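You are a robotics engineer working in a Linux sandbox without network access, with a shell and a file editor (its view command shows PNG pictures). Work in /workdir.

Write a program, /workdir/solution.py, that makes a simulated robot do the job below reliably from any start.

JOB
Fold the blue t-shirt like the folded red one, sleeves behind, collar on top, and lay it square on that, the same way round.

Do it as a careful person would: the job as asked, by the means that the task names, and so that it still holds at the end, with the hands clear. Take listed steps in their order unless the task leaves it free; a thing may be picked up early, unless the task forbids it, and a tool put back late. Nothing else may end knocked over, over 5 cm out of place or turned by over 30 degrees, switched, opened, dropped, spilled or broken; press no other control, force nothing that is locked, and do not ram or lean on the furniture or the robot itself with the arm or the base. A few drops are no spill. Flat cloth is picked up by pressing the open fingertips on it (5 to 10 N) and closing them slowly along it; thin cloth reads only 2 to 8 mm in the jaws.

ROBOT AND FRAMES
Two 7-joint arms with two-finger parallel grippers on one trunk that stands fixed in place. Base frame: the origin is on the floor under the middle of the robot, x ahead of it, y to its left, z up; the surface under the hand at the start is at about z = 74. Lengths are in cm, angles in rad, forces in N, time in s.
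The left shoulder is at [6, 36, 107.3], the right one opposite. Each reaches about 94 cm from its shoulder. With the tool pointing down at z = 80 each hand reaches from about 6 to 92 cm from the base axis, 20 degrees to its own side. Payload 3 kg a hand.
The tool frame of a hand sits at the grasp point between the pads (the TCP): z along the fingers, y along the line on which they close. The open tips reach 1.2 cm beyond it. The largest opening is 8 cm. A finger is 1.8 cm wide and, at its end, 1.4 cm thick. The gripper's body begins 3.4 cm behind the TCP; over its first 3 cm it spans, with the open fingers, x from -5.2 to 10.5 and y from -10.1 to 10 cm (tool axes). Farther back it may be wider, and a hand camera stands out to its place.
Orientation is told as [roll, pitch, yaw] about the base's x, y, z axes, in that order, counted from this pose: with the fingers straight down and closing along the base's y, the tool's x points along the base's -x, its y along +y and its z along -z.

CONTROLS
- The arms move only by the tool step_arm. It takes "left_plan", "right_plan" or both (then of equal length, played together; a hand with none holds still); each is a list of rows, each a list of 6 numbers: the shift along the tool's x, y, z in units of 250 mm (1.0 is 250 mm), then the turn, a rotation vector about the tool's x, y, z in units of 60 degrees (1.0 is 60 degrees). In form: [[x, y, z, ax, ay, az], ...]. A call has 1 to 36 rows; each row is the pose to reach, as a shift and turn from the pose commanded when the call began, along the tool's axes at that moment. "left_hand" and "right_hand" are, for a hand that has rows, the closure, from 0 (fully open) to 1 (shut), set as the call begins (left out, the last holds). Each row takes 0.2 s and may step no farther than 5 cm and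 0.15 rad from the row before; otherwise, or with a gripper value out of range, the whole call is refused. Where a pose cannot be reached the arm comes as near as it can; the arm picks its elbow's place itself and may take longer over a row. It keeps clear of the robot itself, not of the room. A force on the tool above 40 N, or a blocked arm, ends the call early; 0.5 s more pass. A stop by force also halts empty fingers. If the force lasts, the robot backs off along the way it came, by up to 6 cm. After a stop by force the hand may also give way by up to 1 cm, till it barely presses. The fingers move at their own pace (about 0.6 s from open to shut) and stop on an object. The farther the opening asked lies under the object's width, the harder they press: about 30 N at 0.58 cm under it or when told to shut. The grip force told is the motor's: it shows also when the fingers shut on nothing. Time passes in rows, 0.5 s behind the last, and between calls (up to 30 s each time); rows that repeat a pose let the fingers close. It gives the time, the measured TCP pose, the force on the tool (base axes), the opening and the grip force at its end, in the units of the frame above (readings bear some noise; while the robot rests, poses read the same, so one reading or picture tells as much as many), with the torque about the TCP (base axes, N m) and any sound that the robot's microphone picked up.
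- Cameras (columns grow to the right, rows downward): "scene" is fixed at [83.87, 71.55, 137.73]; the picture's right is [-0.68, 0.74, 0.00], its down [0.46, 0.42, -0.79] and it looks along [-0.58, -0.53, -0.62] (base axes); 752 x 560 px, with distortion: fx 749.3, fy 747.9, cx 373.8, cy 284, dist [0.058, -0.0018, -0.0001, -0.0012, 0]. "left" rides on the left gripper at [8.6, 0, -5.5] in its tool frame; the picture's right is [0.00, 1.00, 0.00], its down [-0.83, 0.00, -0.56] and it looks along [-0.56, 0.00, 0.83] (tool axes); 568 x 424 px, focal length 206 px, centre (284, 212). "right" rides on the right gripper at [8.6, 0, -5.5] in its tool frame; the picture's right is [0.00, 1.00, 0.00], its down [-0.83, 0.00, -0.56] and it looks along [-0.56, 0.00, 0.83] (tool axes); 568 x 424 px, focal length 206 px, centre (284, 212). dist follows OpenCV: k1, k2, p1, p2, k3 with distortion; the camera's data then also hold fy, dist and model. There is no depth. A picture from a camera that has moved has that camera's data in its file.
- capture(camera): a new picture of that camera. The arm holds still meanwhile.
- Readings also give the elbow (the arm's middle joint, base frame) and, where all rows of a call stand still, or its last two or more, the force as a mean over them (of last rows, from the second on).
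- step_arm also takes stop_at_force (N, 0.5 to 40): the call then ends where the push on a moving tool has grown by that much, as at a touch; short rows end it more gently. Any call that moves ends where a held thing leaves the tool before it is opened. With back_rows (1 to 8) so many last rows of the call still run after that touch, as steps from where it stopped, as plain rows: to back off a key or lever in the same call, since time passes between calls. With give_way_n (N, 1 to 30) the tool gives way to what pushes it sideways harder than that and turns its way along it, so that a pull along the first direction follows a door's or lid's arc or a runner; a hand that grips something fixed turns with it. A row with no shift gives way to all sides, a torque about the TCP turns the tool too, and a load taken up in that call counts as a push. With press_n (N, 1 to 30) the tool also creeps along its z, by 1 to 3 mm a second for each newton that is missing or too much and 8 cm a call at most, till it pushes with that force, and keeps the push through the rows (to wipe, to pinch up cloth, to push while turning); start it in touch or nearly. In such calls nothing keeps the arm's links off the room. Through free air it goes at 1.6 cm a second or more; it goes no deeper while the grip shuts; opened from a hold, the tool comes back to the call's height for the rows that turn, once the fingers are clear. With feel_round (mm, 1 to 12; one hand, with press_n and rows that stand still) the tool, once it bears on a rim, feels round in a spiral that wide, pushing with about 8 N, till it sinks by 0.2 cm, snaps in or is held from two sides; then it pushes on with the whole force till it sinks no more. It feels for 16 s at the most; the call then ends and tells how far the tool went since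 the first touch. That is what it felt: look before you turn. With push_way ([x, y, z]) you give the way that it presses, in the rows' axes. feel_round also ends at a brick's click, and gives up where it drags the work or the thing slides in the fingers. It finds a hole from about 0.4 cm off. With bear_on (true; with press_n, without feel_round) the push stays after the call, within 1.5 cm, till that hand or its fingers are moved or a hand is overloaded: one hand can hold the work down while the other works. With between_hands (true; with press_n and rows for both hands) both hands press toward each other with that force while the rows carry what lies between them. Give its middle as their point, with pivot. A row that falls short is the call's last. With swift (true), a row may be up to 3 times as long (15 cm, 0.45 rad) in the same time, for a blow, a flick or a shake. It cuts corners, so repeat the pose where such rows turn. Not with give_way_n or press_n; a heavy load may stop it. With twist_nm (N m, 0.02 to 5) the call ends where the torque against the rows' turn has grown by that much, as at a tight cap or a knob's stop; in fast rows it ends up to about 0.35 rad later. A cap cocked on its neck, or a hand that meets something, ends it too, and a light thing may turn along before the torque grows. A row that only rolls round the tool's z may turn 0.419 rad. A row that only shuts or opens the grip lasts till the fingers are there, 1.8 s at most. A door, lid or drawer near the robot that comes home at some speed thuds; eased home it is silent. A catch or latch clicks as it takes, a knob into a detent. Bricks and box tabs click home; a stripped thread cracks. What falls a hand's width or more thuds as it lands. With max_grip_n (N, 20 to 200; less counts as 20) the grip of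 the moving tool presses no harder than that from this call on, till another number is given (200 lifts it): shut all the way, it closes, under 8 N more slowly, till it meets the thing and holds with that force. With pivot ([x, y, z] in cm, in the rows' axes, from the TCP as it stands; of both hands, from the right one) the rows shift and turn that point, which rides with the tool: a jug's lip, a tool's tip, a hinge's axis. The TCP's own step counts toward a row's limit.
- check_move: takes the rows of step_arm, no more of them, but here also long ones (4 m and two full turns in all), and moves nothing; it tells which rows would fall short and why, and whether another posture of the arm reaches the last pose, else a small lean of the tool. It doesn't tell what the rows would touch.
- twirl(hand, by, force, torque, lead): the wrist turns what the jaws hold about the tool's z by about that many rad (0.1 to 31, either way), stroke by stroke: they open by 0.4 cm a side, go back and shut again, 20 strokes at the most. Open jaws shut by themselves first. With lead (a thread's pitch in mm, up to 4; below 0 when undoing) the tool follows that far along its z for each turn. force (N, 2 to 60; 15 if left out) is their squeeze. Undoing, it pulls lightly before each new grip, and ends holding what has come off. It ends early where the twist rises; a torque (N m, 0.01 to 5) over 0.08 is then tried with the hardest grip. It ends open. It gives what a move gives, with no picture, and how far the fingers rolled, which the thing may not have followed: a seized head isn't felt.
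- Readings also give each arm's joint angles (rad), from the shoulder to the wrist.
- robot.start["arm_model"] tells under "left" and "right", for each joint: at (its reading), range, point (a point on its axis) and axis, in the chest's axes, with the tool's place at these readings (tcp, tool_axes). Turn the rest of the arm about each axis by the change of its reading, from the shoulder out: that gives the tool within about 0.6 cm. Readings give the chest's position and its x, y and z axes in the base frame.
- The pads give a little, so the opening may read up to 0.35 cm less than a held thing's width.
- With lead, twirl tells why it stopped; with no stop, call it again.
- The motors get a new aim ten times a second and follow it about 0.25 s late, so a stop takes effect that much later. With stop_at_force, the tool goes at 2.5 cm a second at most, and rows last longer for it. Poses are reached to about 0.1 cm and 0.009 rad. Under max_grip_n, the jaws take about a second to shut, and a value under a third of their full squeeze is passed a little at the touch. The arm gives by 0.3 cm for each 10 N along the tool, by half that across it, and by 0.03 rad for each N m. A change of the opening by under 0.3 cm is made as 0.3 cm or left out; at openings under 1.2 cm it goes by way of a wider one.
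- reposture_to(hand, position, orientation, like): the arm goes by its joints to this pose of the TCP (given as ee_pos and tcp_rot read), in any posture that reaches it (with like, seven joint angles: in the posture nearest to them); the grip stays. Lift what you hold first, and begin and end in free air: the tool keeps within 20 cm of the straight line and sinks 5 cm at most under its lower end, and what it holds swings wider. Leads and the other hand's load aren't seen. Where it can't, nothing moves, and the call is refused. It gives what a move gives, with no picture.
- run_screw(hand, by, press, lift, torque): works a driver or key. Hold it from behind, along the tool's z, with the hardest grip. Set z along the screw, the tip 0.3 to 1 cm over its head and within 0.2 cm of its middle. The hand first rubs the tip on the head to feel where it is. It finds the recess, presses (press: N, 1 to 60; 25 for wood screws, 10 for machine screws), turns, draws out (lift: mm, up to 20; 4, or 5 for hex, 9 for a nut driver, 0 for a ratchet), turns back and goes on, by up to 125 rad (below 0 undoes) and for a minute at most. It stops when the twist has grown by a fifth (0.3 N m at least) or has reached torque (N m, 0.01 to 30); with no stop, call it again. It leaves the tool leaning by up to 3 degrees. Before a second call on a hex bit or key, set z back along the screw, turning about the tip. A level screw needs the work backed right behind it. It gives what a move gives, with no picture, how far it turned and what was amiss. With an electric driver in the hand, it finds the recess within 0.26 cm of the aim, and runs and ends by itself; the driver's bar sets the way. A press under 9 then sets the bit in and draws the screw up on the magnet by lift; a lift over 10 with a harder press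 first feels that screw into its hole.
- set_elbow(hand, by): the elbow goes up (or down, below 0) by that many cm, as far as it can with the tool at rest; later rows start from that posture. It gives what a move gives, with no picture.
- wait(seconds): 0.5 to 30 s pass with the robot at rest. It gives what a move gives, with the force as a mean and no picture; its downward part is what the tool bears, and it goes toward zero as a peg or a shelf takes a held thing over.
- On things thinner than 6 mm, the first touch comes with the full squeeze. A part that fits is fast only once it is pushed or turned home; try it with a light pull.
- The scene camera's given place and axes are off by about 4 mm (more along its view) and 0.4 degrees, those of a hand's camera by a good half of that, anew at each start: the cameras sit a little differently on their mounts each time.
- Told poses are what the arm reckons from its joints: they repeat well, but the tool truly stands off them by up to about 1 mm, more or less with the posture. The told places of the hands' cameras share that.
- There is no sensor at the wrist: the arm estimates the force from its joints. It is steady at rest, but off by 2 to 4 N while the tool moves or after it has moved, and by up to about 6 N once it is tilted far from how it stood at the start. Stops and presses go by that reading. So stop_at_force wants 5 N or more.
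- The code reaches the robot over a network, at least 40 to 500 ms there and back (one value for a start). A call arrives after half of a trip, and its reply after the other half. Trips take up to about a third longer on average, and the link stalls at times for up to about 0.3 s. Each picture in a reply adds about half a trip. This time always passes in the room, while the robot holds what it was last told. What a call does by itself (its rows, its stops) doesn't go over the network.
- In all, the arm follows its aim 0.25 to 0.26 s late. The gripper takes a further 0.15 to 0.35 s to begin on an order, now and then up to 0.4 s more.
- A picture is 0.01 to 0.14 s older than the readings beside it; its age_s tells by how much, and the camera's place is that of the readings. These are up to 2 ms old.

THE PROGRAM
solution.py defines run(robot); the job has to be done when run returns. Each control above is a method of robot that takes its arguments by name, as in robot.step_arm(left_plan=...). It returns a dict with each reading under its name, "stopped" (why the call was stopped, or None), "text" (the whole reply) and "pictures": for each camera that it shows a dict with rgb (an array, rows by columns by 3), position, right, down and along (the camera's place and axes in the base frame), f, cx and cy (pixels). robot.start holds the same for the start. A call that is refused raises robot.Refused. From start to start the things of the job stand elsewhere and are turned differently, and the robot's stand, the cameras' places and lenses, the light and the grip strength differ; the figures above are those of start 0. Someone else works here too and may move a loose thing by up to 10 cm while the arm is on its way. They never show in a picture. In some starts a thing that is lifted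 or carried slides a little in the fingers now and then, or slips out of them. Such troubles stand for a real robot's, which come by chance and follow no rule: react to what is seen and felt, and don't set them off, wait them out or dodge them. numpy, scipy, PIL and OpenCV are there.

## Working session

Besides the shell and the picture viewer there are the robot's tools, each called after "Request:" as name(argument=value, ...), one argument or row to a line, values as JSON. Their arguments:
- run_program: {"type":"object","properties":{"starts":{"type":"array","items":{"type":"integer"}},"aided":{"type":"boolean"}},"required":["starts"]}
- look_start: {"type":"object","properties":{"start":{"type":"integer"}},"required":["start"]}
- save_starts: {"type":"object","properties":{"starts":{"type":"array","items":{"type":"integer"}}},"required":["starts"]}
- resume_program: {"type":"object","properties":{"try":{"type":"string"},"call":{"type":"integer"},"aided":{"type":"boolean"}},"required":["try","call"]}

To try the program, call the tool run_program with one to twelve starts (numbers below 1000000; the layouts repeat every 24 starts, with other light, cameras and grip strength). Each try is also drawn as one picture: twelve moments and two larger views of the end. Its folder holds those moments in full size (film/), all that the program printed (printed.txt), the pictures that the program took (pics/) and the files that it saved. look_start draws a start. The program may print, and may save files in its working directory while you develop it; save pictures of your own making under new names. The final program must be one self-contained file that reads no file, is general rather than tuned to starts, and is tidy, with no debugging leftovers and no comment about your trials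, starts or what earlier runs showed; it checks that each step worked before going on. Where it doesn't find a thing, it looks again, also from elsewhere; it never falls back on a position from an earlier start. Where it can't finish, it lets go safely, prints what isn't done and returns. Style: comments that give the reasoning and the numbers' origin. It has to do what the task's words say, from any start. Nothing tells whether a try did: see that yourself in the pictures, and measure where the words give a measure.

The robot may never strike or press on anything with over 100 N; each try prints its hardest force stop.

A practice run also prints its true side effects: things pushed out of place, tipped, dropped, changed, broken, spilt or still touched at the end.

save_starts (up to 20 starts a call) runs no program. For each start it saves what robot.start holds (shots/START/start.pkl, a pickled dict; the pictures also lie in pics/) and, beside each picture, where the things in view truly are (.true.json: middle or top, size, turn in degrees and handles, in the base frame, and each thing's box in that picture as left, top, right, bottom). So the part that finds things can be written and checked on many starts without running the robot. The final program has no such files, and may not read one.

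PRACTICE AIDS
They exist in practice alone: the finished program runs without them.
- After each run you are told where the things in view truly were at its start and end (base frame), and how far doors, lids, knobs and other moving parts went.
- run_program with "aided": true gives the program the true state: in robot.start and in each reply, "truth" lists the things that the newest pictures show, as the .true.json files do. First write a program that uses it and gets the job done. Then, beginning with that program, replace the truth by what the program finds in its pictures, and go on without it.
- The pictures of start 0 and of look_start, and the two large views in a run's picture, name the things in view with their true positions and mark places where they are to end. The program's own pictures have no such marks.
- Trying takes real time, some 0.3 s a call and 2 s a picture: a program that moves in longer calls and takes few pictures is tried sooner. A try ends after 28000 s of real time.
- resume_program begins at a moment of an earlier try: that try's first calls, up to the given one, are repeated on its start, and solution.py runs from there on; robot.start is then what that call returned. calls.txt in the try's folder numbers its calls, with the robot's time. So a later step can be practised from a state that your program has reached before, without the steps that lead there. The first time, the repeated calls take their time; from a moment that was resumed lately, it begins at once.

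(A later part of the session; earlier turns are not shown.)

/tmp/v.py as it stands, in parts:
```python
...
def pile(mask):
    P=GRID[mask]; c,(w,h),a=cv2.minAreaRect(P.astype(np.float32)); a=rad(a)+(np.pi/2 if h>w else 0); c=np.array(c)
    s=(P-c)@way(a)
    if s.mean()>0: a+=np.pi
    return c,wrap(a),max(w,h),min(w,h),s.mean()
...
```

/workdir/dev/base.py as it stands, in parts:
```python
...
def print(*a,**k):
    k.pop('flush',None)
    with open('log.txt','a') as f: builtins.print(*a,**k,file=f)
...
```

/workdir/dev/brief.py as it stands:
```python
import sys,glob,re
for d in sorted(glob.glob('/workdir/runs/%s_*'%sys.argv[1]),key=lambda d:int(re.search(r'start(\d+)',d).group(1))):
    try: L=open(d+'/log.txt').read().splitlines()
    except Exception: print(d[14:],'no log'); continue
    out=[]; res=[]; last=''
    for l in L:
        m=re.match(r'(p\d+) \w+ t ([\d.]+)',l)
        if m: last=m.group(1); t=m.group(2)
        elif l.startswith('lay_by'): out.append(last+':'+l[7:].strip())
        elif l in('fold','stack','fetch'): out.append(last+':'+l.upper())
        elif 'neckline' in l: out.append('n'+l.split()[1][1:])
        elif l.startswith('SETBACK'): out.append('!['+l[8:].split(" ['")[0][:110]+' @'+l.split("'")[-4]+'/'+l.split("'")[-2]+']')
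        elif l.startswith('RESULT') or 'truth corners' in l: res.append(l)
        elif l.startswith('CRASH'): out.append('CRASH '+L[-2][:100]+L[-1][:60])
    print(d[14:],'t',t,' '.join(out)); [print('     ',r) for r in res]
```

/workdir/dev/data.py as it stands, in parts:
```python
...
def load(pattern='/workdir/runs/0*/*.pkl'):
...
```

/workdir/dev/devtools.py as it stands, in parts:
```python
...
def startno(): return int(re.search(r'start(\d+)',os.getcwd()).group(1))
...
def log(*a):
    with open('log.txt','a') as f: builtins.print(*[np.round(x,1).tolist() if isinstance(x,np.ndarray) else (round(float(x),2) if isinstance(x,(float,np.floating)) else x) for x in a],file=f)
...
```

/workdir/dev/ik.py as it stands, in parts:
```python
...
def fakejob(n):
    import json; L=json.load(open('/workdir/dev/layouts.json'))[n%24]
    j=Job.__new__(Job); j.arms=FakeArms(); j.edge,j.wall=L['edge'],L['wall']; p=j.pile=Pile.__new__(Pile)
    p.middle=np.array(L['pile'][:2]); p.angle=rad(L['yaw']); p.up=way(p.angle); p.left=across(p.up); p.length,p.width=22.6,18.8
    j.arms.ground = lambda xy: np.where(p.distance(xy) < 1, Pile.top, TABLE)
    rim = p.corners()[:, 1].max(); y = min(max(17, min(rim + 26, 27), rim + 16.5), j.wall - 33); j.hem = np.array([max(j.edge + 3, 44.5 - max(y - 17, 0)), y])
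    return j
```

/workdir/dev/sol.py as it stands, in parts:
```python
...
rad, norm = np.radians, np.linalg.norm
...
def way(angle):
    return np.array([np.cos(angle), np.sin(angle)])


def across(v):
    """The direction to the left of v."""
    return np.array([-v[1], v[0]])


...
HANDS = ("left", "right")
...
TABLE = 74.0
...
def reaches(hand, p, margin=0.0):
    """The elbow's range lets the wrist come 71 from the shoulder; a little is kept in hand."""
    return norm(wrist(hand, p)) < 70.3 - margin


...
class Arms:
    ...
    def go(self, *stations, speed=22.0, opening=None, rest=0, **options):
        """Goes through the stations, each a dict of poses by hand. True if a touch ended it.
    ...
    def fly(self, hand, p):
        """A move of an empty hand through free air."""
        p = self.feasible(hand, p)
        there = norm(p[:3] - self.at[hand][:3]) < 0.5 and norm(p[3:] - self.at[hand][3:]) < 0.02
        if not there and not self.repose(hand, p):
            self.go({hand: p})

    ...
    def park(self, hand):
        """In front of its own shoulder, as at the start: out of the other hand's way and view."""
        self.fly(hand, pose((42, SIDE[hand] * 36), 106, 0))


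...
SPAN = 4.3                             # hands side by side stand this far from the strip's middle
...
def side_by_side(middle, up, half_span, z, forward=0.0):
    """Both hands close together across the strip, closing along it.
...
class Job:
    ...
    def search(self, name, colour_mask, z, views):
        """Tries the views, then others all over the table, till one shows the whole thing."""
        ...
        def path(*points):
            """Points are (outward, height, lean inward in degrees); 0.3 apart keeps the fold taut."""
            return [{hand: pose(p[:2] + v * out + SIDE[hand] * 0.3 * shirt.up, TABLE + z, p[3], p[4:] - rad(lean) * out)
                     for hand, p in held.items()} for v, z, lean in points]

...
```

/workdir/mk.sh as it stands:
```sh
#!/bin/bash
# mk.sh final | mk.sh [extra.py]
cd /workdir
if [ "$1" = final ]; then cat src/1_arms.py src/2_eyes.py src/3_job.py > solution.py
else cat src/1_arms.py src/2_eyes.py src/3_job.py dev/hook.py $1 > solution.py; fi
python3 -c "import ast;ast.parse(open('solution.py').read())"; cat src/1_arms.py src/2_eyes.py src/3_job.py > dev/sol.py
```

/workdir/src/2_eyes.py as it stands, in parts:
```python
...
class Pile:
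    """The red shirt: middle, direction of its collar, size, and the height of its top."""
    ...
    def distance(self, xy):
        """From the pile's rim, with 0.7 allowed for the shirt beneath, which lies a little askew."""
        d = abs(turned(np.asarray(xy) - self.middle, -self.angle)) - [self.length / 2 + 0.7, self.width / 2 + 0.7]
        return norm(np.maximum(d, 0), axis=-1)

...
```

```bash
cd /workdir && python3 dev/brief.py 048
```

```text
048_start0 t 499.7 p4:ends ![a move was refused: row 1 steps farther than a row can; nothing moved @pinch/go] ![a move was refused: row 1 steps farther than a row can; nothing moved @clear_hands/go] ![a move was refused: row 1 steps farther than a row can; nothing moved @clear_hands/go] p9:ends ![stopped in row 2 (left hand): the held thing left the tool; the commanded pose is now the measured one @hang/go] ![an arm fell short @set_down/go] p12:ends ![stopped in row 14 (right hand): the force on the tool passed its limit at 40 N (the readings are from after th @sweep/go] p14:corners p15:ends ![an arm fell short @fly/go] p20:ends p22:corners p23:hem n.017 p25:hem p25:ends ![an arm fell short @fly/go] ![an arm fell short @clear_hands/go] ![an arm fell short @clear_hands/go] ![an arm fell short @clear_hands/go] p27:hem CRASH RuntimeError: time limit
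048_start1 t 522.5 p4:ends p6:corners p7:hem p8:hem p9:hem p10:hem p13:ends p15:corners p16:hem n.032 p18:hem p18:ends p20:corners p21:hem n.088 p23:FOLD CRASH RuntimeError: time limit
048_start2 t 508.4 p4:ends p6:corners p7:hem p8:hem p9:corners p10:corners p12:ends p14:corners p15:hem n.082 p17:FOLD p19:STACK n.060
      RESULT [] u -11.45 11.9 v -10.19 9.7 w [16.6, 18.5, 19.8] fill 0.86 red 0.0
        truth corners [[-10.5, -8.2], [10.6, -8.9], [7.5, 10.0], [-10.6, 7.1]] own [[8.5, 6.8], [7.8, -3.7], [5.9, 2.6], [3.8, -2.8]] neck [[10.8, 0.1]] top 82.4
048_start3 t 527.4 p4:ends p6:hem n.076 p8:FOLD p10:STACK n.055 p13:FETCH p16:ends p18:corners p19:hem p19:hem p19:corners p21:ends p23:corners p24:hem p25:hem p26:hem CRASH RuntimeError: time limit
      RESULT ['it does not line up with the pile'] u -12.97 8.45 v -10.44 9.49 w [18.4, 19.5, 18.4] fill 0.85 red 29.06
        truth corners [[-11.7, -7.9], [7.8, -8.7], [6.0, 8.7], [-11.1, 8.2]] own [[2.0, 5.0], [2.0, -0.9], [-1.0, 2.7], [0.6, -3.6]] neck [[6.1, 1.0]] top 83.8
048_start5 t 206.8 p4:ends p6:hem n.066 p8:FOLD p10:STACK n.092
      RESULT [] u -11.93 11.85 v -10.79 9.15 w [16.8, 18.8, 19.7] fill 0.88 red 0.0
        truth corners [[-10.9, 7.6], [-10.4, -8.5], [10.7, -10.2], [10.4, 9.0]] own [[7.2, 4.0], [6.9, -5.6], [7.4, 1.2], [5.4, -3.8]] neck [[11.5, 0.8]] top 81.6
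048_start7 t 523.2 p4:ends p6:corners p7:hem p8:hem p9:hem p10:hem p13:ends p15:corners p16:hem n.096 p18:FOLD p20:STACK n.093
      RESULT [] u -12.44 11.67 v -10.32 9.18 w [17.6, 18.3, 18.9] fill 0.88 red 0.0
        truth corners [[-10.8, 8.0], [-10.4, -8.6], [10.3, -10.2], [9.7, 8.9]] own [[4.4, 2.4], [5.7, -3.5], [4.9, 1.9], [3.8, -3.0]] neck [[10.9, -1.0]] top 82.5
048_start9 t 214.0 p4:ends p6:hem n.079 p8:FOLD p10:STACK n.073
      RESULT [] u -12.08 11.95 v -9.11 10.12 w [17.0, 18.4, 19.2] fill 0.9 red 0.0
        truth corners [[-10.5, 9.1], [-9.9, -8.3], [11.2, -8.8], [10.1, 9.3]] own [[6.9, 5.5], [6.7, -0.6], [4.5, 1.2], [6.3, -1.5]] neck [[11.2, -0.1]] top 82.0
048_start12 t 520.2 p4:ends p6:hem n.078 p8:FOLD p10:STACK n.068 p13:FETCH p16:ends p19:ends p21:corners p22:corners p23:hem n.105 p25:FOLD CRASH RuntimeError: time limit
      RESULT ['it does not line up with the pile'] u -13.63 7.03 v -9.47 10.72 w [18.9, 19.0, 15.5] fill 0.81 red 50.38
        truth corners [[-12.2, -8.7], [7.0, -6.9], [4.6, 8.3], [-10.9, 8.5]] own [[-1.4, 2.1], [-3.6, -1.4], [-4.2, 2.5], [-2.3, -1.0]] neck [[4.1, -0.7]] top 84.8
048_start14 t 206.8 p4:ends p6:hem n.090 p8:FOLD p10:STACK n.068
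      RESULT [] u -11.8 11.64 v -11.04 9.31 w [17.5, 19.0, 20.1] fill 0.87 red 0.0
        truth corners [[-10.2, 8.0], [-11.0, -8.5], [9.6, -11.4], [8.7, 9.6]] own [[7.2, 4.5], [6.5, -2.3], [5.4, 2.8], [5.5, -2.4]] neck [[11.1, -1.9]] top 81.4
048_start18 t 514.8 p4:ends p6:corners p7:hem p8:hem p9:hem p10:hem p13:ends p15:corners p16:hem n.102 p18:FOLD p20:STACK n.037 p23:FETCH CRASH RuntimeError: time limit
      RESULT ['it does not line up with the pile', "its size differs from the pile's", 'it is not square', 'its collar does not show in the middle'] u -14.4 5.31 v -10.42 10.03 w [19.7, 17.8, 0.7] fill 0.76 red 86.88
        truth corners [[-11.1, -9.4], [5.3, -5.9], [3.3, 8.9], [-12.8, 7.5]] own [[-2.9, 5.2], [-4.6, -0.5], [-6.4, 0.2], [-2.1, -1.2]] neck [[2.6, 1.6]] top 84.9
048_start21 t 520.8 p4:ends p6:hem n.098 p8:FOLD p10:STACK n.027 p13:FETCH p16:ends p18:hem p19:hem p20:hem p21:hem p22:hem CRASH RuntimeError: time limit
      RESULT ['it does not line up with the pile', "its size differs from the pile's", 'its collar does not show in the middle'] u -12.14 6.28 v -11.11 10.08 w [18.0, 20.1, 15.3] fill 0.84 red 49.06
        truth corners [[-10.9, -8.6], [4.0, -10.6], [5.7, 8.3], [-11.1, 8.0]] own [[-1.7, 6.0], [-0.9, 1.0], [0.9, 1.3], [3.9, -1.7]] neck [[1.6, -1.0]] top 83.8
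048_start23 t 419.6 p4:ends p6:corners p7:hem ![an arm fell short @pinch/go] p8:hem ![an arm fell short @pinch/go] p9:hem ![an arm fell short @pinch/go] p10:hem ![an arm fell short @pinch/go] p12:ends p14:hem n.072 p16:FOLD p18:STACK n.100
      RESULT [] u -11.55 11.68 v -10.56 9.71 w [17.6, 19.1, 20.1] fill 0.89 red 0.0
        truth corners [[-11.0, 8.1], [-11.0, -7.8], [9.6, -10.4], [9.7, 9.5]] own [[6.1, 6.0], [7.1, -4.7], [3.9, 2.9], [4.8, -2.8]] neck [[11.0, -0.5]] top 82.1
```

```bash
cd /workdir && python3 dev/sheet.py 048 end "cols=5,S=10,half=17,z=79.2"; cat dev/seq.py; cat dev/sheet.py
```

```text
import sys; sys.path.insert(0,'/workdir/dev')
from sheet import *
# seq.py RUN "start:a-b,c start:..." 
rows=[]
kw=eval('dict(%s)'%(sys.argv[3] if len(sys.argv)>3 else ''))
for spec in sys.argv[2].split():
    n,r=spec.split(':'); names=[]
    for q in r.split(','):
        a,_,b=q.partition('-'); names+=['p%d'%i for i in range(int(a),int(b or a)+1)]
    sheet(sys.argv[1],names,**{**dict(S=4,half=30,cols=len(names),only=[int(n)]),**kw}); rows.append(cv2.imread('/tmp/a.png'))
W=max(r.shape[1] for r in rows); cv2.imwrite('/tmp/a.png',np.vstack([np.pad(r,((0,0),(0,W-r.shape[1]),(0,0))) for r in rows]))
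import sys,glob,pickle,re; sys.path.insert(0,'/workdir/dev')
from vis import *
def sheet(run,names,S=5,half=32,cols=4,z=74.6,out='/tmp/a.png',only=None):
    ims=[]
    for d in sorted(glob.glob(f'/workdir/runs/{run}_*'),key=lambda d:int(re.search(r'start(\d+)',d).group(1))):
        n=re.search(r'start(\d+)',d).group(1)
        if only and int(n) not in only: continue
        for name in names:
            try: p=pickle.load(open(f'{d}/{name}.pkl','rb'))
            except Exception: ims.append(np.zeros((int(2*half*S),)*2+(3,),np.uint8)); continue
            t=[t for t in p.get('truth') or [] if t['name'].startswith('blue')]
            c=t[0]['centre'] if t else p.get('centre',[55,20])
            c=np.round(c); kw=dict(x0=c[0]-half,x1=c[0]+half,y0=c[1]-half,y1=c[1]+half,s=S)
            im=ortho(p,z,**kw); g=170/np.percentile(im[im.sum(2)>0],80) if im.any() else 1
            im=grid(np.clip(im*g,0,255).astype(np.uint8),**kw)
            if t:
                for k,P in enumerate(t[0]['own_corners']+[t[0]['neck']]):
                    q=(int((kw['y1']-P[1])*S),int((kw['x1']-P[0])*S)); cv2.circle(im,q,2,(255,0,0),-1); cv2.putText(im,'0123n'[k],q,0,.45,(255,0,0),1)
            cv2.putText(im,f'{n} {name}',(40,im.shape[0]-6),0,.6,(255,255,255),2)
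            ims.append(im)
    while len(ims)%cols: ims.append(np.zeros_like(ims[0]))
    cv2.imwrite(out,np.vstack([np.hstack(ims[i:i+cols]) for i in range(0,len(ims),cols)])[...,::-1])
if __name__=='__main__':
    sheet(sys.argv[1],sys.argv[2].split(','),**eval('dict(%s)'%(sys.argv[3] if len(sys.argv)>3 else '')))
```

View /tmp/a.png

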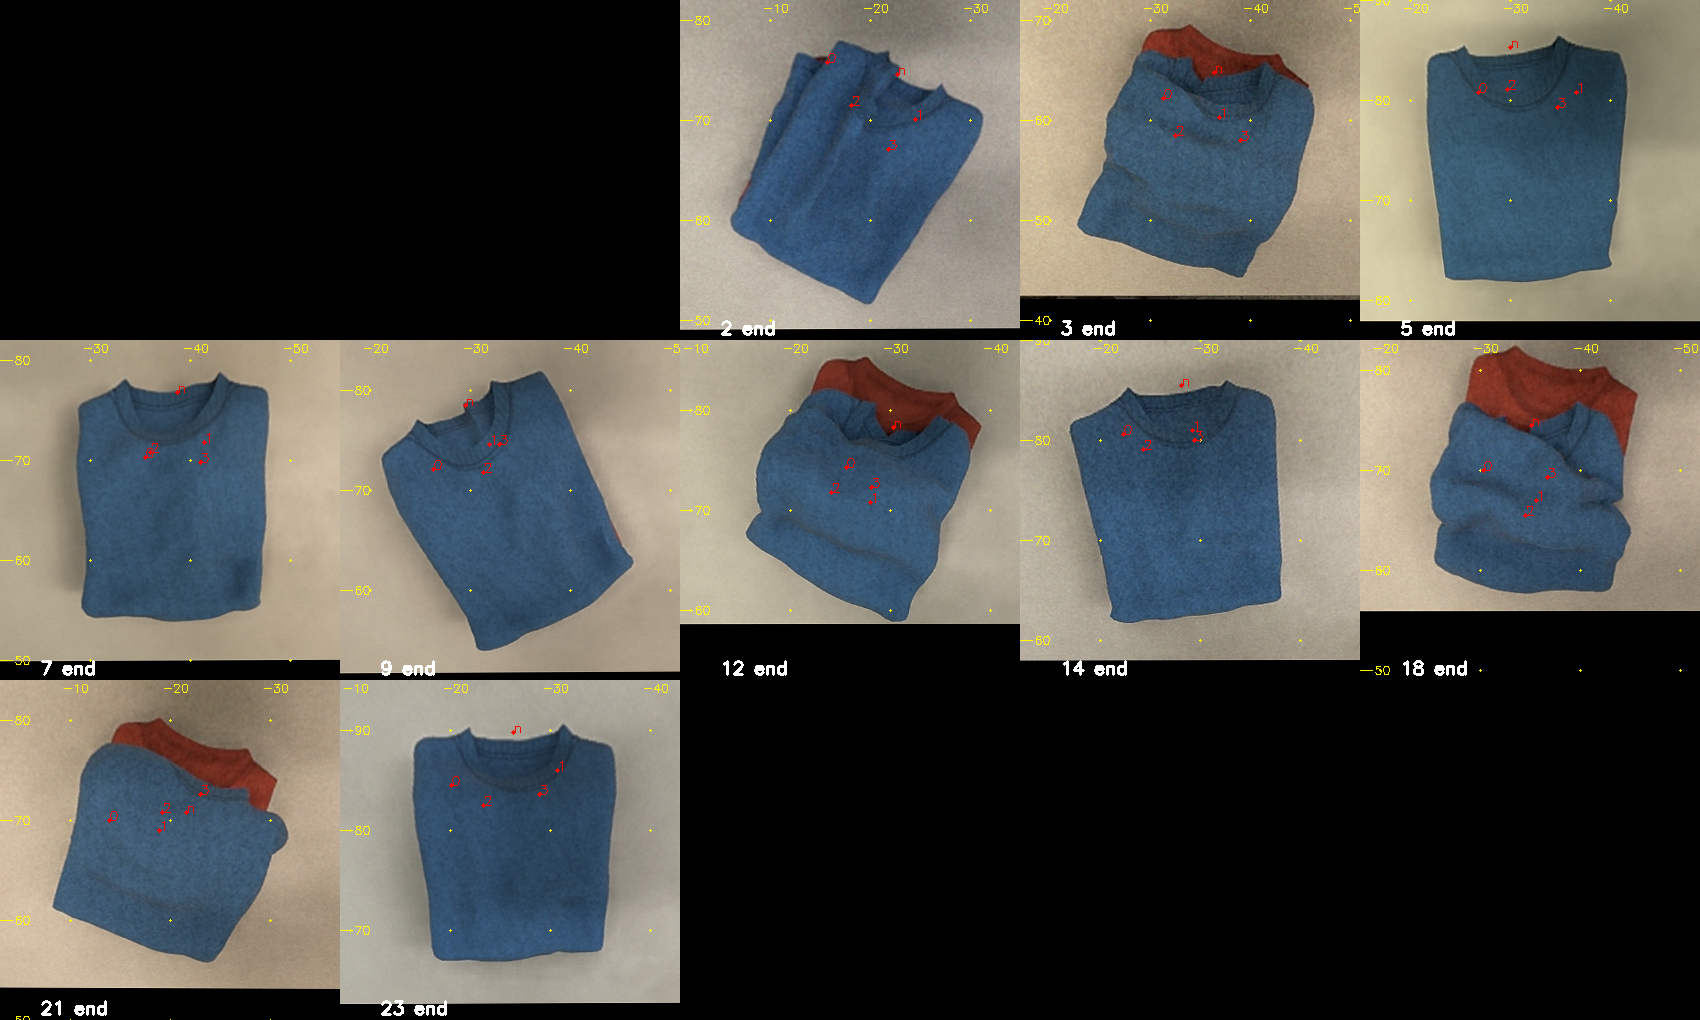

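```bash
cd /workdir && python3 dev/seq.py 048 "1:6-11 2:6-11 7:6-11 18:6-11 21:18-22" "S=5,half=30"
```

```text
(no output)
```

View /tmp/a.png

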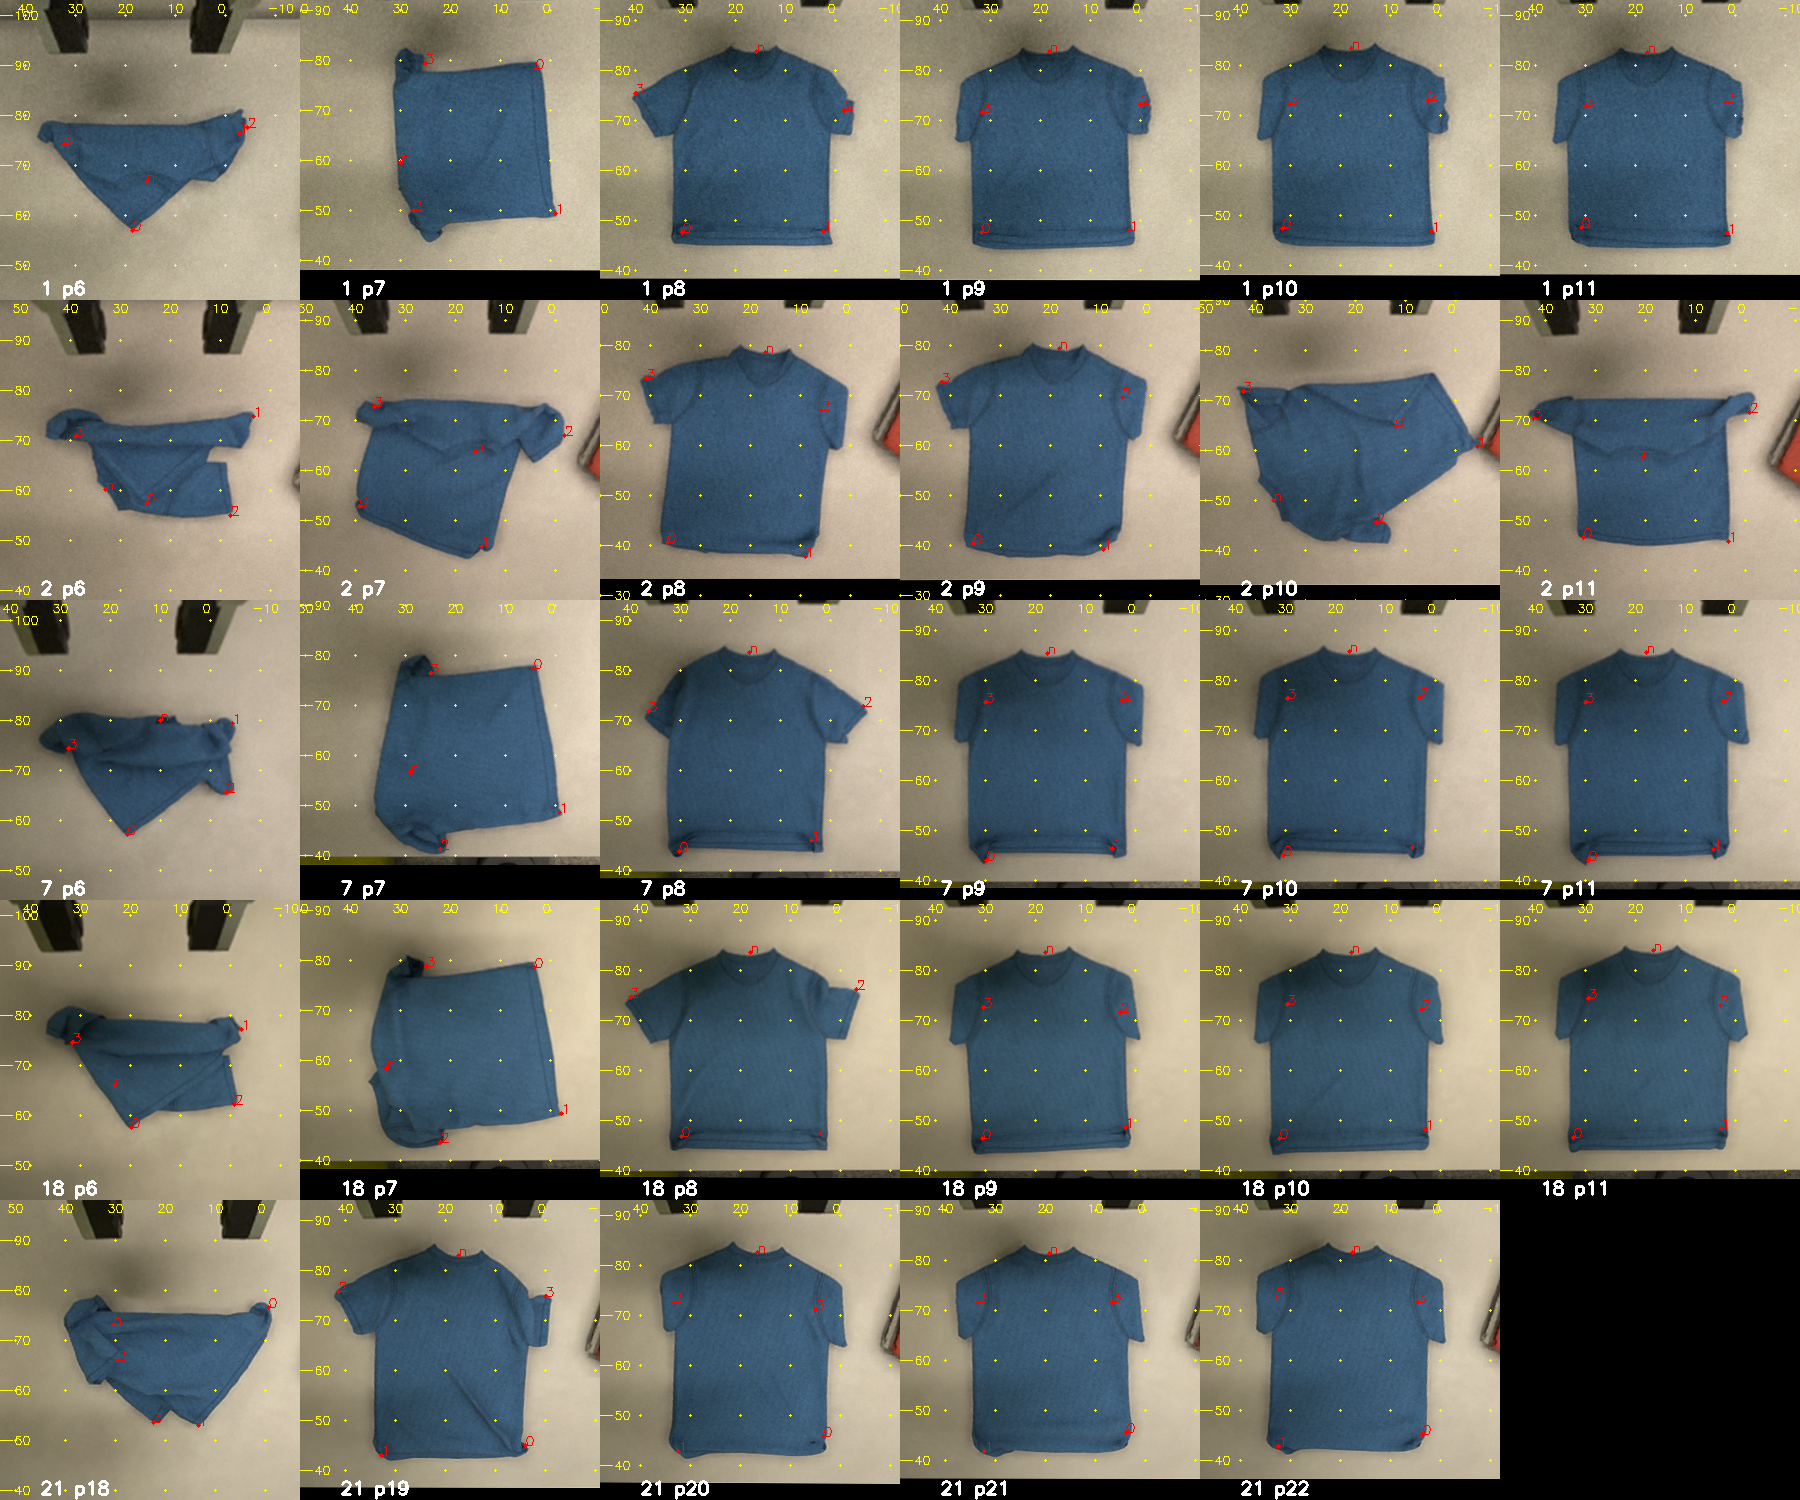

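```bash
cd /workdir && for n in 3 12 18 21 5 7 9 14 23 2; do echo "== $n"; grep -n "swift" runs/048_start$n/calls.txt | cut -c1-10 | tr '\n' ' '; echo; grep -A3 "^stack" runs/048_start$n/log.txt | grep pinch | cut -c1-200; done; sed -n 84,96p runs/048_start5/calls.txt | cut -c1-220
```

```text
== 3

   pinch L[64.0, 19.4, 75.9] y-91 l[-1, -22] w0.62 R[63.7, 11.5, 75.9] y88 l[1, 22] w0.73
== 12

   pinch L[63.8, 19.0, 75.8] y-90 l[0, -22] w0.64 R[63.8, 11.0, 75.9] y89 l[0, 22] w0.53
== 18

   pinch L[64.1, 20.1, 75.8] y-89 l[0, -22] w0.64 R[64.2, 12.1, 75.8] y90 l[0, 22] w0.68
== 21

   pinch L[62.7, 22.1, 76.0] y-88 l[1, -22] w0.66 R[62.9, 14.1, 75.9] y91 l[0, 22] w0.51
== 5

   pinch L[63.6, 20.2, 75.9] y-89 l[0, -22] w0.61 R[63.7, 12.3, 75.9] y90 l[0, 22] w0.68
== 7

   pinch L[62.8, 22.0, 75.9] y-88 l[1, -22] w0.68 R[63.0, 14.0, 76.0] y91 l[0, 22] w0.72
== 9

   pinch L[63.2, 19.9, 75.8] y-89 l[0, -22] w0.68 R[63.1, 12.0, 75.9] y89 l[0, 22] w0.60
== 14

   pinch L[63.6, 19.4, 75.8] y-91 l[0, -22] w0.68 R[63.4, 11.6, 75.8] y88 l[1, 22] w0.62
== 23

   pinch L[67.4, 20.9, 75.9] y-88 l[1, -22] w0.66 R[67.5, 12.8, 75.9] y91 l[-1, 22] w0.70
== 2

   pinch L[58.0, 24.8, 75.9] y-90 l[0, -22] w0.44 R[58.0, 16.8, 75.9] y89 l[0, 22] w0.63
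84 192.3 s step_arm
85 194.4 s step_arm
86 196.2 s step_arm
87 199.5 s step_arm
88 202.3 s reposture_to
89 206.8 s reposture_to
90 206.9 s capture
91 208.5 s step_arm
92 209.4 s step_arm
93 210.7 s reposture_to
94 212.0 s step_arm
95 213.0 s step_arm
96 215.8 s reposture_to
```

```bash
cd /workdir && cat > /tmp/t.py <<'E'
import re,sys,glob
for n in (3,12,18,21,5,7,9,14,23,2):
    d=f'/workdir/runs/048_start{n}'
    L=open(d+'/log.txt').read().splitlines()
    i=L.index('stack'); ts=[float(re.search(r' t ([\d.]+)',l).group(1)) for l in L[i:] if re.match(r'p\d+ ',l)][:2]
    C=[(int(l.split()[0]),float(l.split()[1]),l.split()[3]) for l in open(d+'/calls.txt') if l[0].isdigit()]
    c=[x for x in C if ts[0]-0.01<=x[1]<=ts[1]+.2]
    print(n,[(b[0],b[2][:4],round(b[1]-a[1],1)) for a,b in zip(c,c[1:])][-10:-2])
E
python3 /tmp/t.py; cat dev/ik.py; cat dev/x11.py
```

```text
3 [(80, 'step', 1.5), (81, 'step', 2.3), (82, 'step', 6.5), (83, 'step', 3.0), (84, 'step', 5.2), (85, 'step', 2.6), (86, 'step', 2.5), (87, 'step', 4.4)]
12 [(80, 'step', 1.4), (81, 'step', 2.4), (82, 'step', 6.6), (83, 'step', 3.0), (84, 'step', 4.2), (85, 'step', 3.5), (86, 'step', 1.8), (87, 'step', 7.8)]
18 [(199, 'step', 2.2), (200, 'step', 6.4), (201, 'step', 2.9), (202, 'step', 4.8), (203, 'step', 1.9), (204, 'step', 1.4), (205, 'step', 4.8), (206, 'repo', 2.9)]
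21 [(81, 'step', 2.3), (82, 'step', 6.6), (83, 'step', 2.9), (84, 'step', 4.0), (85, 'step', 3.7), (86, 'step', 1.8), (87, 'step', 3.3), (88, 'repo', 2.9)]
5 [(81, 'step', 2.2), (82, 'step', 6.4), (83, 'step', 2.8), (84, 'step', 4.8), (85, 'step', 2.1), (86, 'step', 1.8), (87, 'step', 3.3), (88, 'repo', 2.8)]
7 [(199, 'step', 2.3), (200, 'step', 6.5), (201, 'step', 2.9), (202, 'step', 5.5), (203, 'step', 2.7), (204, 'step', 2.2), (205, 'step', 3.9), (206, 'repo', 2.9)]
9 [(81, 'step', 2.3), (82, 'step', 6.6), (83, 'step', 3.1), (84, 'step', 5.7), (85, 'step', 1.9), (86, 'step', 1.7), (87, 'step', 3.3), (88, 'repo', 3.0)]
14 [(81, 'step', 2.3), (82, 'step', 6.3), (83, 'step', 2.8), (84, 'step', 5.6), (85, 'step', 1.8), (86, 'step', 1.6), (87, 'step', 3.3), (88, 'repo', 2.7)]
23 [(164, 'step', 2.3), (165, 'step', 6.4), (166, 'step', 3.1), (167, 'step', 4.6), (168, 'step', 2.3), (169, 'step', 1.7), (170, 'step', 3.4), (171, 'repo', 3.0)]
2 [(190, 'step', 1.3), (191, 'step', 2.3), (192, 'step', 6.5), (193, 'step', 2.9), (194, 'step', 4.7), (195, 'step', 3.3), (196, 'step', 1.8), (197, 'step', 3.3)]
import sys,pickle,glob; sys.path.insert(0,'/workdir/dev')
from sol import *
from scipy.optimize import least_squares
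M=pickle.load(open(sorted(glob.glob('/workdir/shots/*/start.pkl'))[0],'rb'))['arm_model']
def fk(hand,q):
    m=M[hand]; R=np.eye(3); t=np.zeros(3); pts=[]
    for a,p,ax,v in zip(m['at'],m['point'],m['axis'],q):
        p=np.array(p); pts.append(R@p+t); r=Rotation.from_rotvec(unit(ax)*(v-a)).as_matrix()
        t=R@(p-r@p)+t; R=R@r
    return np.array(pts+[R@np.array(m['tcp'])+t])+[0,0,107.3], R@np.array(m['tool_axes']).T
def ik(hand,p,like=None,w=0.02):
    like=np.array(elbow_up(hand,p) if like is None else like); lo,hi=np.array(M[hand]['range']).T; A=axes(p)
    def f(q):
        P,R=fk(hand,q); return np.r_[P[-1]-p[:3],20*Rotation.from_matrix(R.T@A).as_rotvec(),w*(q-like)]
    r=least_squares(f,np.clip(like,lo+.01,hi-.01),bounds=(lo,hi)); return r.x,norm(r.fun[:6])
def spheres(hand,q):
    P,R=fk(hand,q); z=R[:,2]; S=[]
    for a,b,r in((P[1],P[3],6.5),(P[3],P[4],6),(P[4],P[6]-10.7*z,5),(P[6]-17*z,P[6],4.6),(P[7]-7*z-7*R[:,1],P[7]-7*z+7*R[:,1],3.3)):
        S+=[np.r_[a+(b-a)*k,r] for k in np.linspace(0,1,9)]
    return np.array(S)
def gap(ql,qr):
    a,b=spheres('left',ql),spheres('right',qr); d=norm(a[:,None,:3]-b[:,:3],axis=2)-a[:,3:]-b[:,3]; i,j=np.unravel_index(d.argmin(),d.shape); return round(d.min(),1),int(i//9),int(j//9)
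class FakeArms(Arms):
    def __init__(s): s.ground=lambda p: np.full(len(p),TABLE); s.at={h:pose((42,SIDE[h]*36),106,0) for h in HANDS}
def fakejob(n):
    import json; L=json.load(open('/workdir/dev/layouts.json'))[n%24]
    j=Job.__new__(Job); j.arms=FakeArms(); j.edge,j.wall=L['edge'],L['wall']; p=j.pile=Pile.__new__(Pile)
    p.middle=np.array(L['pile'][:2]); p.angle=rad(L['yaw']); p.up=way(p.angle); p.left=across(p.up); p.length,p.width=22.6,18.8
    j.arms.ground = lambda xy: np.where(p.distance(xy) < 1, Pile.top, TABLE)
    rim = p.corners()[:, 1].max(); y = min(max(17, min(rim + 26, 27), rim + 16.5), j.wall - 33); j.hem = np.array([max(j.edge + 3, 44.5 - max(y - 17, 0)), y])
    return j
def quick(robot, pile_xy, origin, angle):
    job = Job(robot); job.edge, job.wall, job.hem = 30, 54, np.array([44.5, 17]); 
    job.pile = Pile.__new__(Pile); p = job.pile; p.angle = rad(pile_xy[2]); p.up, p.left = way(p.angle), across(way(p.angle)); p.middle = np.array(pile_xy[:2]); p.length, p.width = 22.6, 18.8
    job.arms.ground = lambda xy: np.where(p.distance(xy) < 1, Pile.top, TABLE)
    strip = Shirt.__new__(Shirt); strip.place(np.array(origin), rad(angle))
    return job, strip
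@guarded
def run(robot):
    job, strip = quick(robot, (49.8, -36.3, 11.3), (86.5, 17.8), 0.83)
    job.stack(strip); job.inspect(); side_view(job, 'w0', 25, -10)
```

```bash
cd /workdir && cat > /tmp/t.py <<'E'
import sys; sys.path.insert(0,'/workdir/dev')
from ik import *
for n in range(24):
    j=fakejob(n); over=j.over_pile; half=j.pile.length/2
    st=reaches('left',over(half,22,1)['left'])
    far=next((u for u in np.arange(14,-9,-.25) if reaches('left',over(u,20,1)['left'],1.3)),None)
    print(n,j.pile.middle,round(np.degrees(j.pile.angle)),'static' if st else 'flick',far,'wall',j.wall)
E
python3 /tmp/t.py; ls runs/048_start21/film | head -20; grep -n "^p1[01]" runs/048_start21/log.txt | cut -c1-40
```

```text
0 [63.  -2.3] 27 static 14.0 wall 84
1 [ 63.4 -27.6] -13 flick 9.0 wall 64
2 [ 65.1 -17.5] -29 static 11.75 wall 64
3 [ 58.6 -35.4] -19 flick 5.5 wall 54
4 [ 60.8 -30.1] 22 static 14.0 wall 54
5 [ 73.7 -31.2] 2 flick -2.0 wall 59
6 [ 59.9 -25.6] -1 static 14.0 wall 54
7 [ 65.9 -38.1] 2 flick -1.75 wall 54
8 [ 63.1 -24.1] 15 static 14.0 wall 69
9 [ 68.3 -34.3] 26 flick -1.0 wall 54
10 [ 53.5 -25.6] 27 static 14.0 wall 59
11 [ 64.7 -31.8] -26 flick 2.75 wall 54
12 [ 74.7 -28.1] -23 flick -2.0 wall 54
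13 [ 57.7 -33.5] 31 static 14.0 wall 54
14 [ 74.1 -27.8] 8 flick 1.25 wall 54
15 [ 55.9 -23.1] 26 static 14.0 wall 59
16 [ 61.4 -25.4] -1 static 14.0 wall 59
17 [ 57.1 -27.9] 0 static 14.0 wall 54
18 [ 71.6 -36.1] -13 flick -5.0 wall 54
19 [ 49.9 -36.1] 11 static 14.0 wall 54
20 [ 74.9 -25.9] -4 flick 1.0 wall 54
21 [ 69.5 -20.1] -20 flick 7.75 wall 59
22 [ 50.1 -32.8] 1 static 14.0 wall 54
23 [ 78.7 -26.4] 3 flick -2.75 wall 59
00_0s.png
01_26s.png
02_52s.png
03_80s.png
04_106s.png
05_137s.png
06_174s.png
07_219s.png
08_277s.png
09_344s.png
10_430s.png
11_521s.png
29:p10 left t 180.5 top 76.6 own [[42.3,
35:p11 right t 187.8 top 76.6 own [[42.3
```

```bash
cd /workdir && cat dev/devtools.py | head -40; cat > dev/x12.py <<'E'
import json
def fake(robot, n):
    L = json.load(open('/workdir/dev/layouts.json'))[n % 24]
    job = Job(robot); job.edge, job.wall, job.hem = L['edge'], L['wall'], np.array([44.5, 17])
    p = job.pile = Pile.__new__(Pile); p.angle = rad(L['yaw']); p.up, p.left = way(p.angle), across(way(p.angle)); p.middle = np.array(L['pile'][:2]); p.length, p.width = 22.6, 18.8
    job.arms.ground = lambda xy: np.where(p.distance(xy) < 1, Pile.top, TABLE)
    return job
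def joints(job, tag, t0):
    l = job.arms.last
    log(tag, 'dt %.1f' % (l['clock'] - t0), 'L', np.round(l['left_joint angles'], 2).tolist(), 'R', np.round(l['right_joint angles'], 2).tolist())
@guarded
def run(robot):
    job = fake(robot, startno()); arms = job.arms; middle, up = np.array([63.5, 17.]), way(0)
    job.arms.park('left'); job.arms.park('right')
    for hand in HANDS: arms.fly(hand, side_by_side(middle, up, SPAN + 9, 95)[hand])
    arms.go(side_by_side(middle, up, SPAN, 92), opening=0)
    arms.go(side_by_side(middle, up, SPAN + 0.3, Pile.top + 26), speed=14)
    over = job.over_pile
    far = next((u for u in np.arange(-2, -9, -0.25) if reaches("left", over(u, 20, 1)["left"], 1.3)), None)
    t = arms.last['clock']; arms.go(over(far - 20, 26, 0.1), speed=16); joints(job, 'start', t)
    for back, z, stretch in ((8, 25, 0.55), (0, 29, 1), (0, 20, 1), (2, 9, 0.8), (3, 7, 0.7), (9, 4.2, .5)):
        t = arms.last['clock']; arms.go(over(far - back, z, stretch), speed=74); joints(job, str((back, z)), t)
E
./mk.sh dev/x12.py
```

```text
import json,os,re,builtins,pickle,time,numpy as np
def startno(): return int(re.search(r'start(\d+)',os.getcwd()).group(1))
def layout(): return json.load(open('/workdir/dev/layouts.json'))[startno()%24]
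def log(*a):
    with open('log.txt','a') as f: builtins.print(*[np.round(x,1).tolist() if isinstance(x,np.ndarray) else (round(float(x),2) if isinstance(x,(float,np.floating)) else x) for x in a],file=f)
def info(A,tag):
    l=A.last
    log(tag,'t=%.1f'%l['clock'],*['%s p%s f%s w%.2f e%s'%(h[0].upper(),np.round(l[h+'_ee_pos'],1).tolist(),l[h+'_ft_force'],l[h+'_width'],np.round(l[h+'_elbow']).astype(int).tolist()) for h in('left','right')])
def blue(r):
    for t in (r.get('truth') or []):
        if t['name'].startswith('blue'): return t
def snap(robot,c,name):
    r=robot.capture(camera=c); p=r['pictures'][c]
    pickle.dump(dict(p,truth=r.get('truth')),open(f'{name}.pkl','wb'))
    return blue(r)
def heapframe(t):
    c=np.array(t['centre'][:2]); d=np.array(t['own_corners'][2])-t['own_corners'][3]; a=np.arctan2(d[1],d[0])-np.arctan2(12.7,-5.2)
    R=np.array([[np.cos(a),-np.sin(a)],[np.sin(a),np.cos(a)]])
    return (lambda x,y: c+R@[x,y]),a
```

Request:
run_program(
  starts=[3,5,12,18,21],
  aided=true,
)

```text
start 3: the program ran to its end; ended at 28 s after 14 calls; force stops 0; side effects: none; picture: runs/049_start3/film.png
truly, at the start (base frame, cm): blue t-shirt middle [63.0, 0.7, 76.8], its own corners (two of the hem, then the upper outer ends) [[60.0, -3.5, 74.2], [60.0, 2.7, 74.2], [55.8, 3.4, 75.0], [66.5, -5.2, 74.1]], the middle of its top edge [67.9, 4.5, 75.5], 21% lying open; folded red t-shirt middle [58.6, -35.4, 77.1], turned -109.0 degrees; folded cream t-shirt middle [59.5, -35.1, 75.0], turned -112.0 degrees
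truly, at the end (base frame, cm): blue t-shirt middle [63.0, 0.7, 76.8], its own corners (two of the hem, then the upper outer ends) [[60.0, -3.5, 74.2], [60.0, 2.7, 74.2], [55.8, 3.4, 75.0], [66.5, -5.2, 74.1]], the middle of its top edge [67.9, 4.5, 75.5], 21% lying open; folded red t-shirt middle [58.6, -35.4, 77.1], turned -109.0 degrees; folded cream t-shirt middle [59.5, -35.1, 75.0], turned -112.0 degrees; small power bank middle [48.8, -78.0, 75.1], turned -85.0 degrees; ink cartridge box middle [62.8, -77.0, 76.4], turned -6.0 degrees

start 5: the program ran to its end; ended at 26 s after 14 calls; force stops 0; side effects: none; picture: runs/049_start5/film.png
truly, at the start (base frame, cm): blue t-shirt middle [69.5, 9.6, 76.8], its own corners (two of the hem, then the upper outer ends) [[65.8, 6.0, 74.2], [67.0, 12.0, 74.2], [62.9, 13.4, 75.0], [72.0, 3.1, 74.1]], the middle of its top edge [75.0, 12.4, 75.5], 20% lying open; folded red t-shirt middle [73.7, -31.2, 77.1], turned -88.0 degrees; folded cream t-shirt middle [74.7, -30.7, 75.0], turned -90.0 degrees
truly, at the end (base frame, cm): blue t-shirt middle [69.5, 9.6, 76.8], its own corners (two of the hem, then the upper outer ends) [[65.8, 6.0, 74.2], [67.0, 12.0, 74.2], [62.9, 13.4, 75.0], [72.0, 3.1, 74.1]], the middle of its top edge [75.0, 12.4, 75.5], 20% lying open; folded red t-shirt middle [73.7, -31.2, 77.1], turned -88.0 degrees; folded cream t-shirt middle [74.7, -30.7, 75.0], turned -90.0 degrees

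start 12: the program ran to its end; ended at 29 s after 14 calls; force stops 0; side effects: none; picture: runs/049_start12/film.png
truly, at the start (base frame, cm): blue t-shirt middle [66.1, -3.4, 76.8], its own corners (two of the hem, then the upper outer ends) [[61.9, -6.3, 74.2], [64.1, -0.5, 74.2], [60.3, 1.6, 75.0], [67.4, -10.1, 74.1]], the middle of its top edge [72.1, -1.5, 75.5], 20% lying open; folded red t-shirt middle [74.7, -28.1, 77.1], turned -113.0 degrees; folded cream t-shirt middle [75.6, -27.7, 75.0], turned -115.0 degrees
truly, at the end (base frame, cm): blue t-shirt middle [66.1, -3.4, 76.8], its own corners (two of the hem, then the upper outer ends) [[61.9, -6.3, 74.2], [64.1, -0.5, 74.2], [60.3, 1.6, 75.0], [67.4, -10.1, 74.1]], the middle of its top edge [72.1, -1.5, 75.5], 20% lying open; folded red t-shirt middle [74.7, -28.1, 77.1], turned -113.0 degrees; folded cream t-shirt middle [75.6, -27.7, 75.0], turned -115.0 degrees

start 18: the program ran to its end; ended at 27 s after 14 calls; force stops 0; side effects: none; picture: runs/049_start18/film.png
truly, at the start (base frame, cm): blue t-shirt middle [68.0, 3.1, 76.8], its own corners (two of the hem, then the upper outer ends) [[63.2, 1.2, 74.2], [66.6, 6.4, 74.2], [63.4, 9.3, 75.0], [67.8, -3.7, 74.1]], the middle of its top edge [74.2, 3.7, 75.5], 20% lying open; folded red t-shirt middle [71.6, -36.1, 77.1], turned -103.0 degrees; folded cream t-shirt middle [72.6, -36.1, 75.0], turned -106.0 degrees
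truly, at the end (base frame, cm): blue t-shirt middle [68.0, 3.1, 76.8], its own corners (two of the hem, then the upper outer ends) [[63.2, 1.2, 74.2], [66.6, 6.4, 74.2], [63.4, 9.3, 75.0], [67.8, -3.7, 74.1]], the middle of its top edge [74.2, 3.7, 75.5], 20% lying open; folded red t-shirt middle [71.6, -36.1, 77.1], turned -103.0 degrees; folded cream t-shirt middle [72.6, -36.1, 75.0], turned -106.0 degrees

start 21: the program ran to its end; ended at 25 s after 12 calls; force stops 0; side effects: none; picture: runs/049_start21/film.png
truly, at the start (base frame, cm): blue t-shirt middle [64.7, 4.1, 76.8], its own corners (two of the hem, then the upper outer ends) [[60.4, 1.3, 74.2], [62.8, 7.0, 74.2], [59.1, 9.3, 75.0], [65.8, -2.7, 74.1]], the middle of its top edge [70.8, 5.7, 75.5], 20% lying open; folded red t-shirt middle [69.5, -20.1, 77.1], turned -110.0 degrees; folded cream t-shirt middle [70.4, -19.9, 75.0], turned -112.0 degrees
truly, at the end (base frame, cm): blue t-shirt middle [64.7, 4.1, 76.8], its own corners (two of the hem, then the upper outer ends) [[60.4, 1.3, 74.2], [62.8, 7.0, 74.2], [59.1, 9.3, 75.0], [65.8, -2.7, 74.1]], the middle of its top edge [70.8, 5.7, 75.5], 20% lying open; folded red t-shirt middle [69.5, -20.1, 77.1], turned -110.0 degrees; folded cream t-shirt middle [70.4, -19.9, 75.0], turned -112.0 degrees
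```

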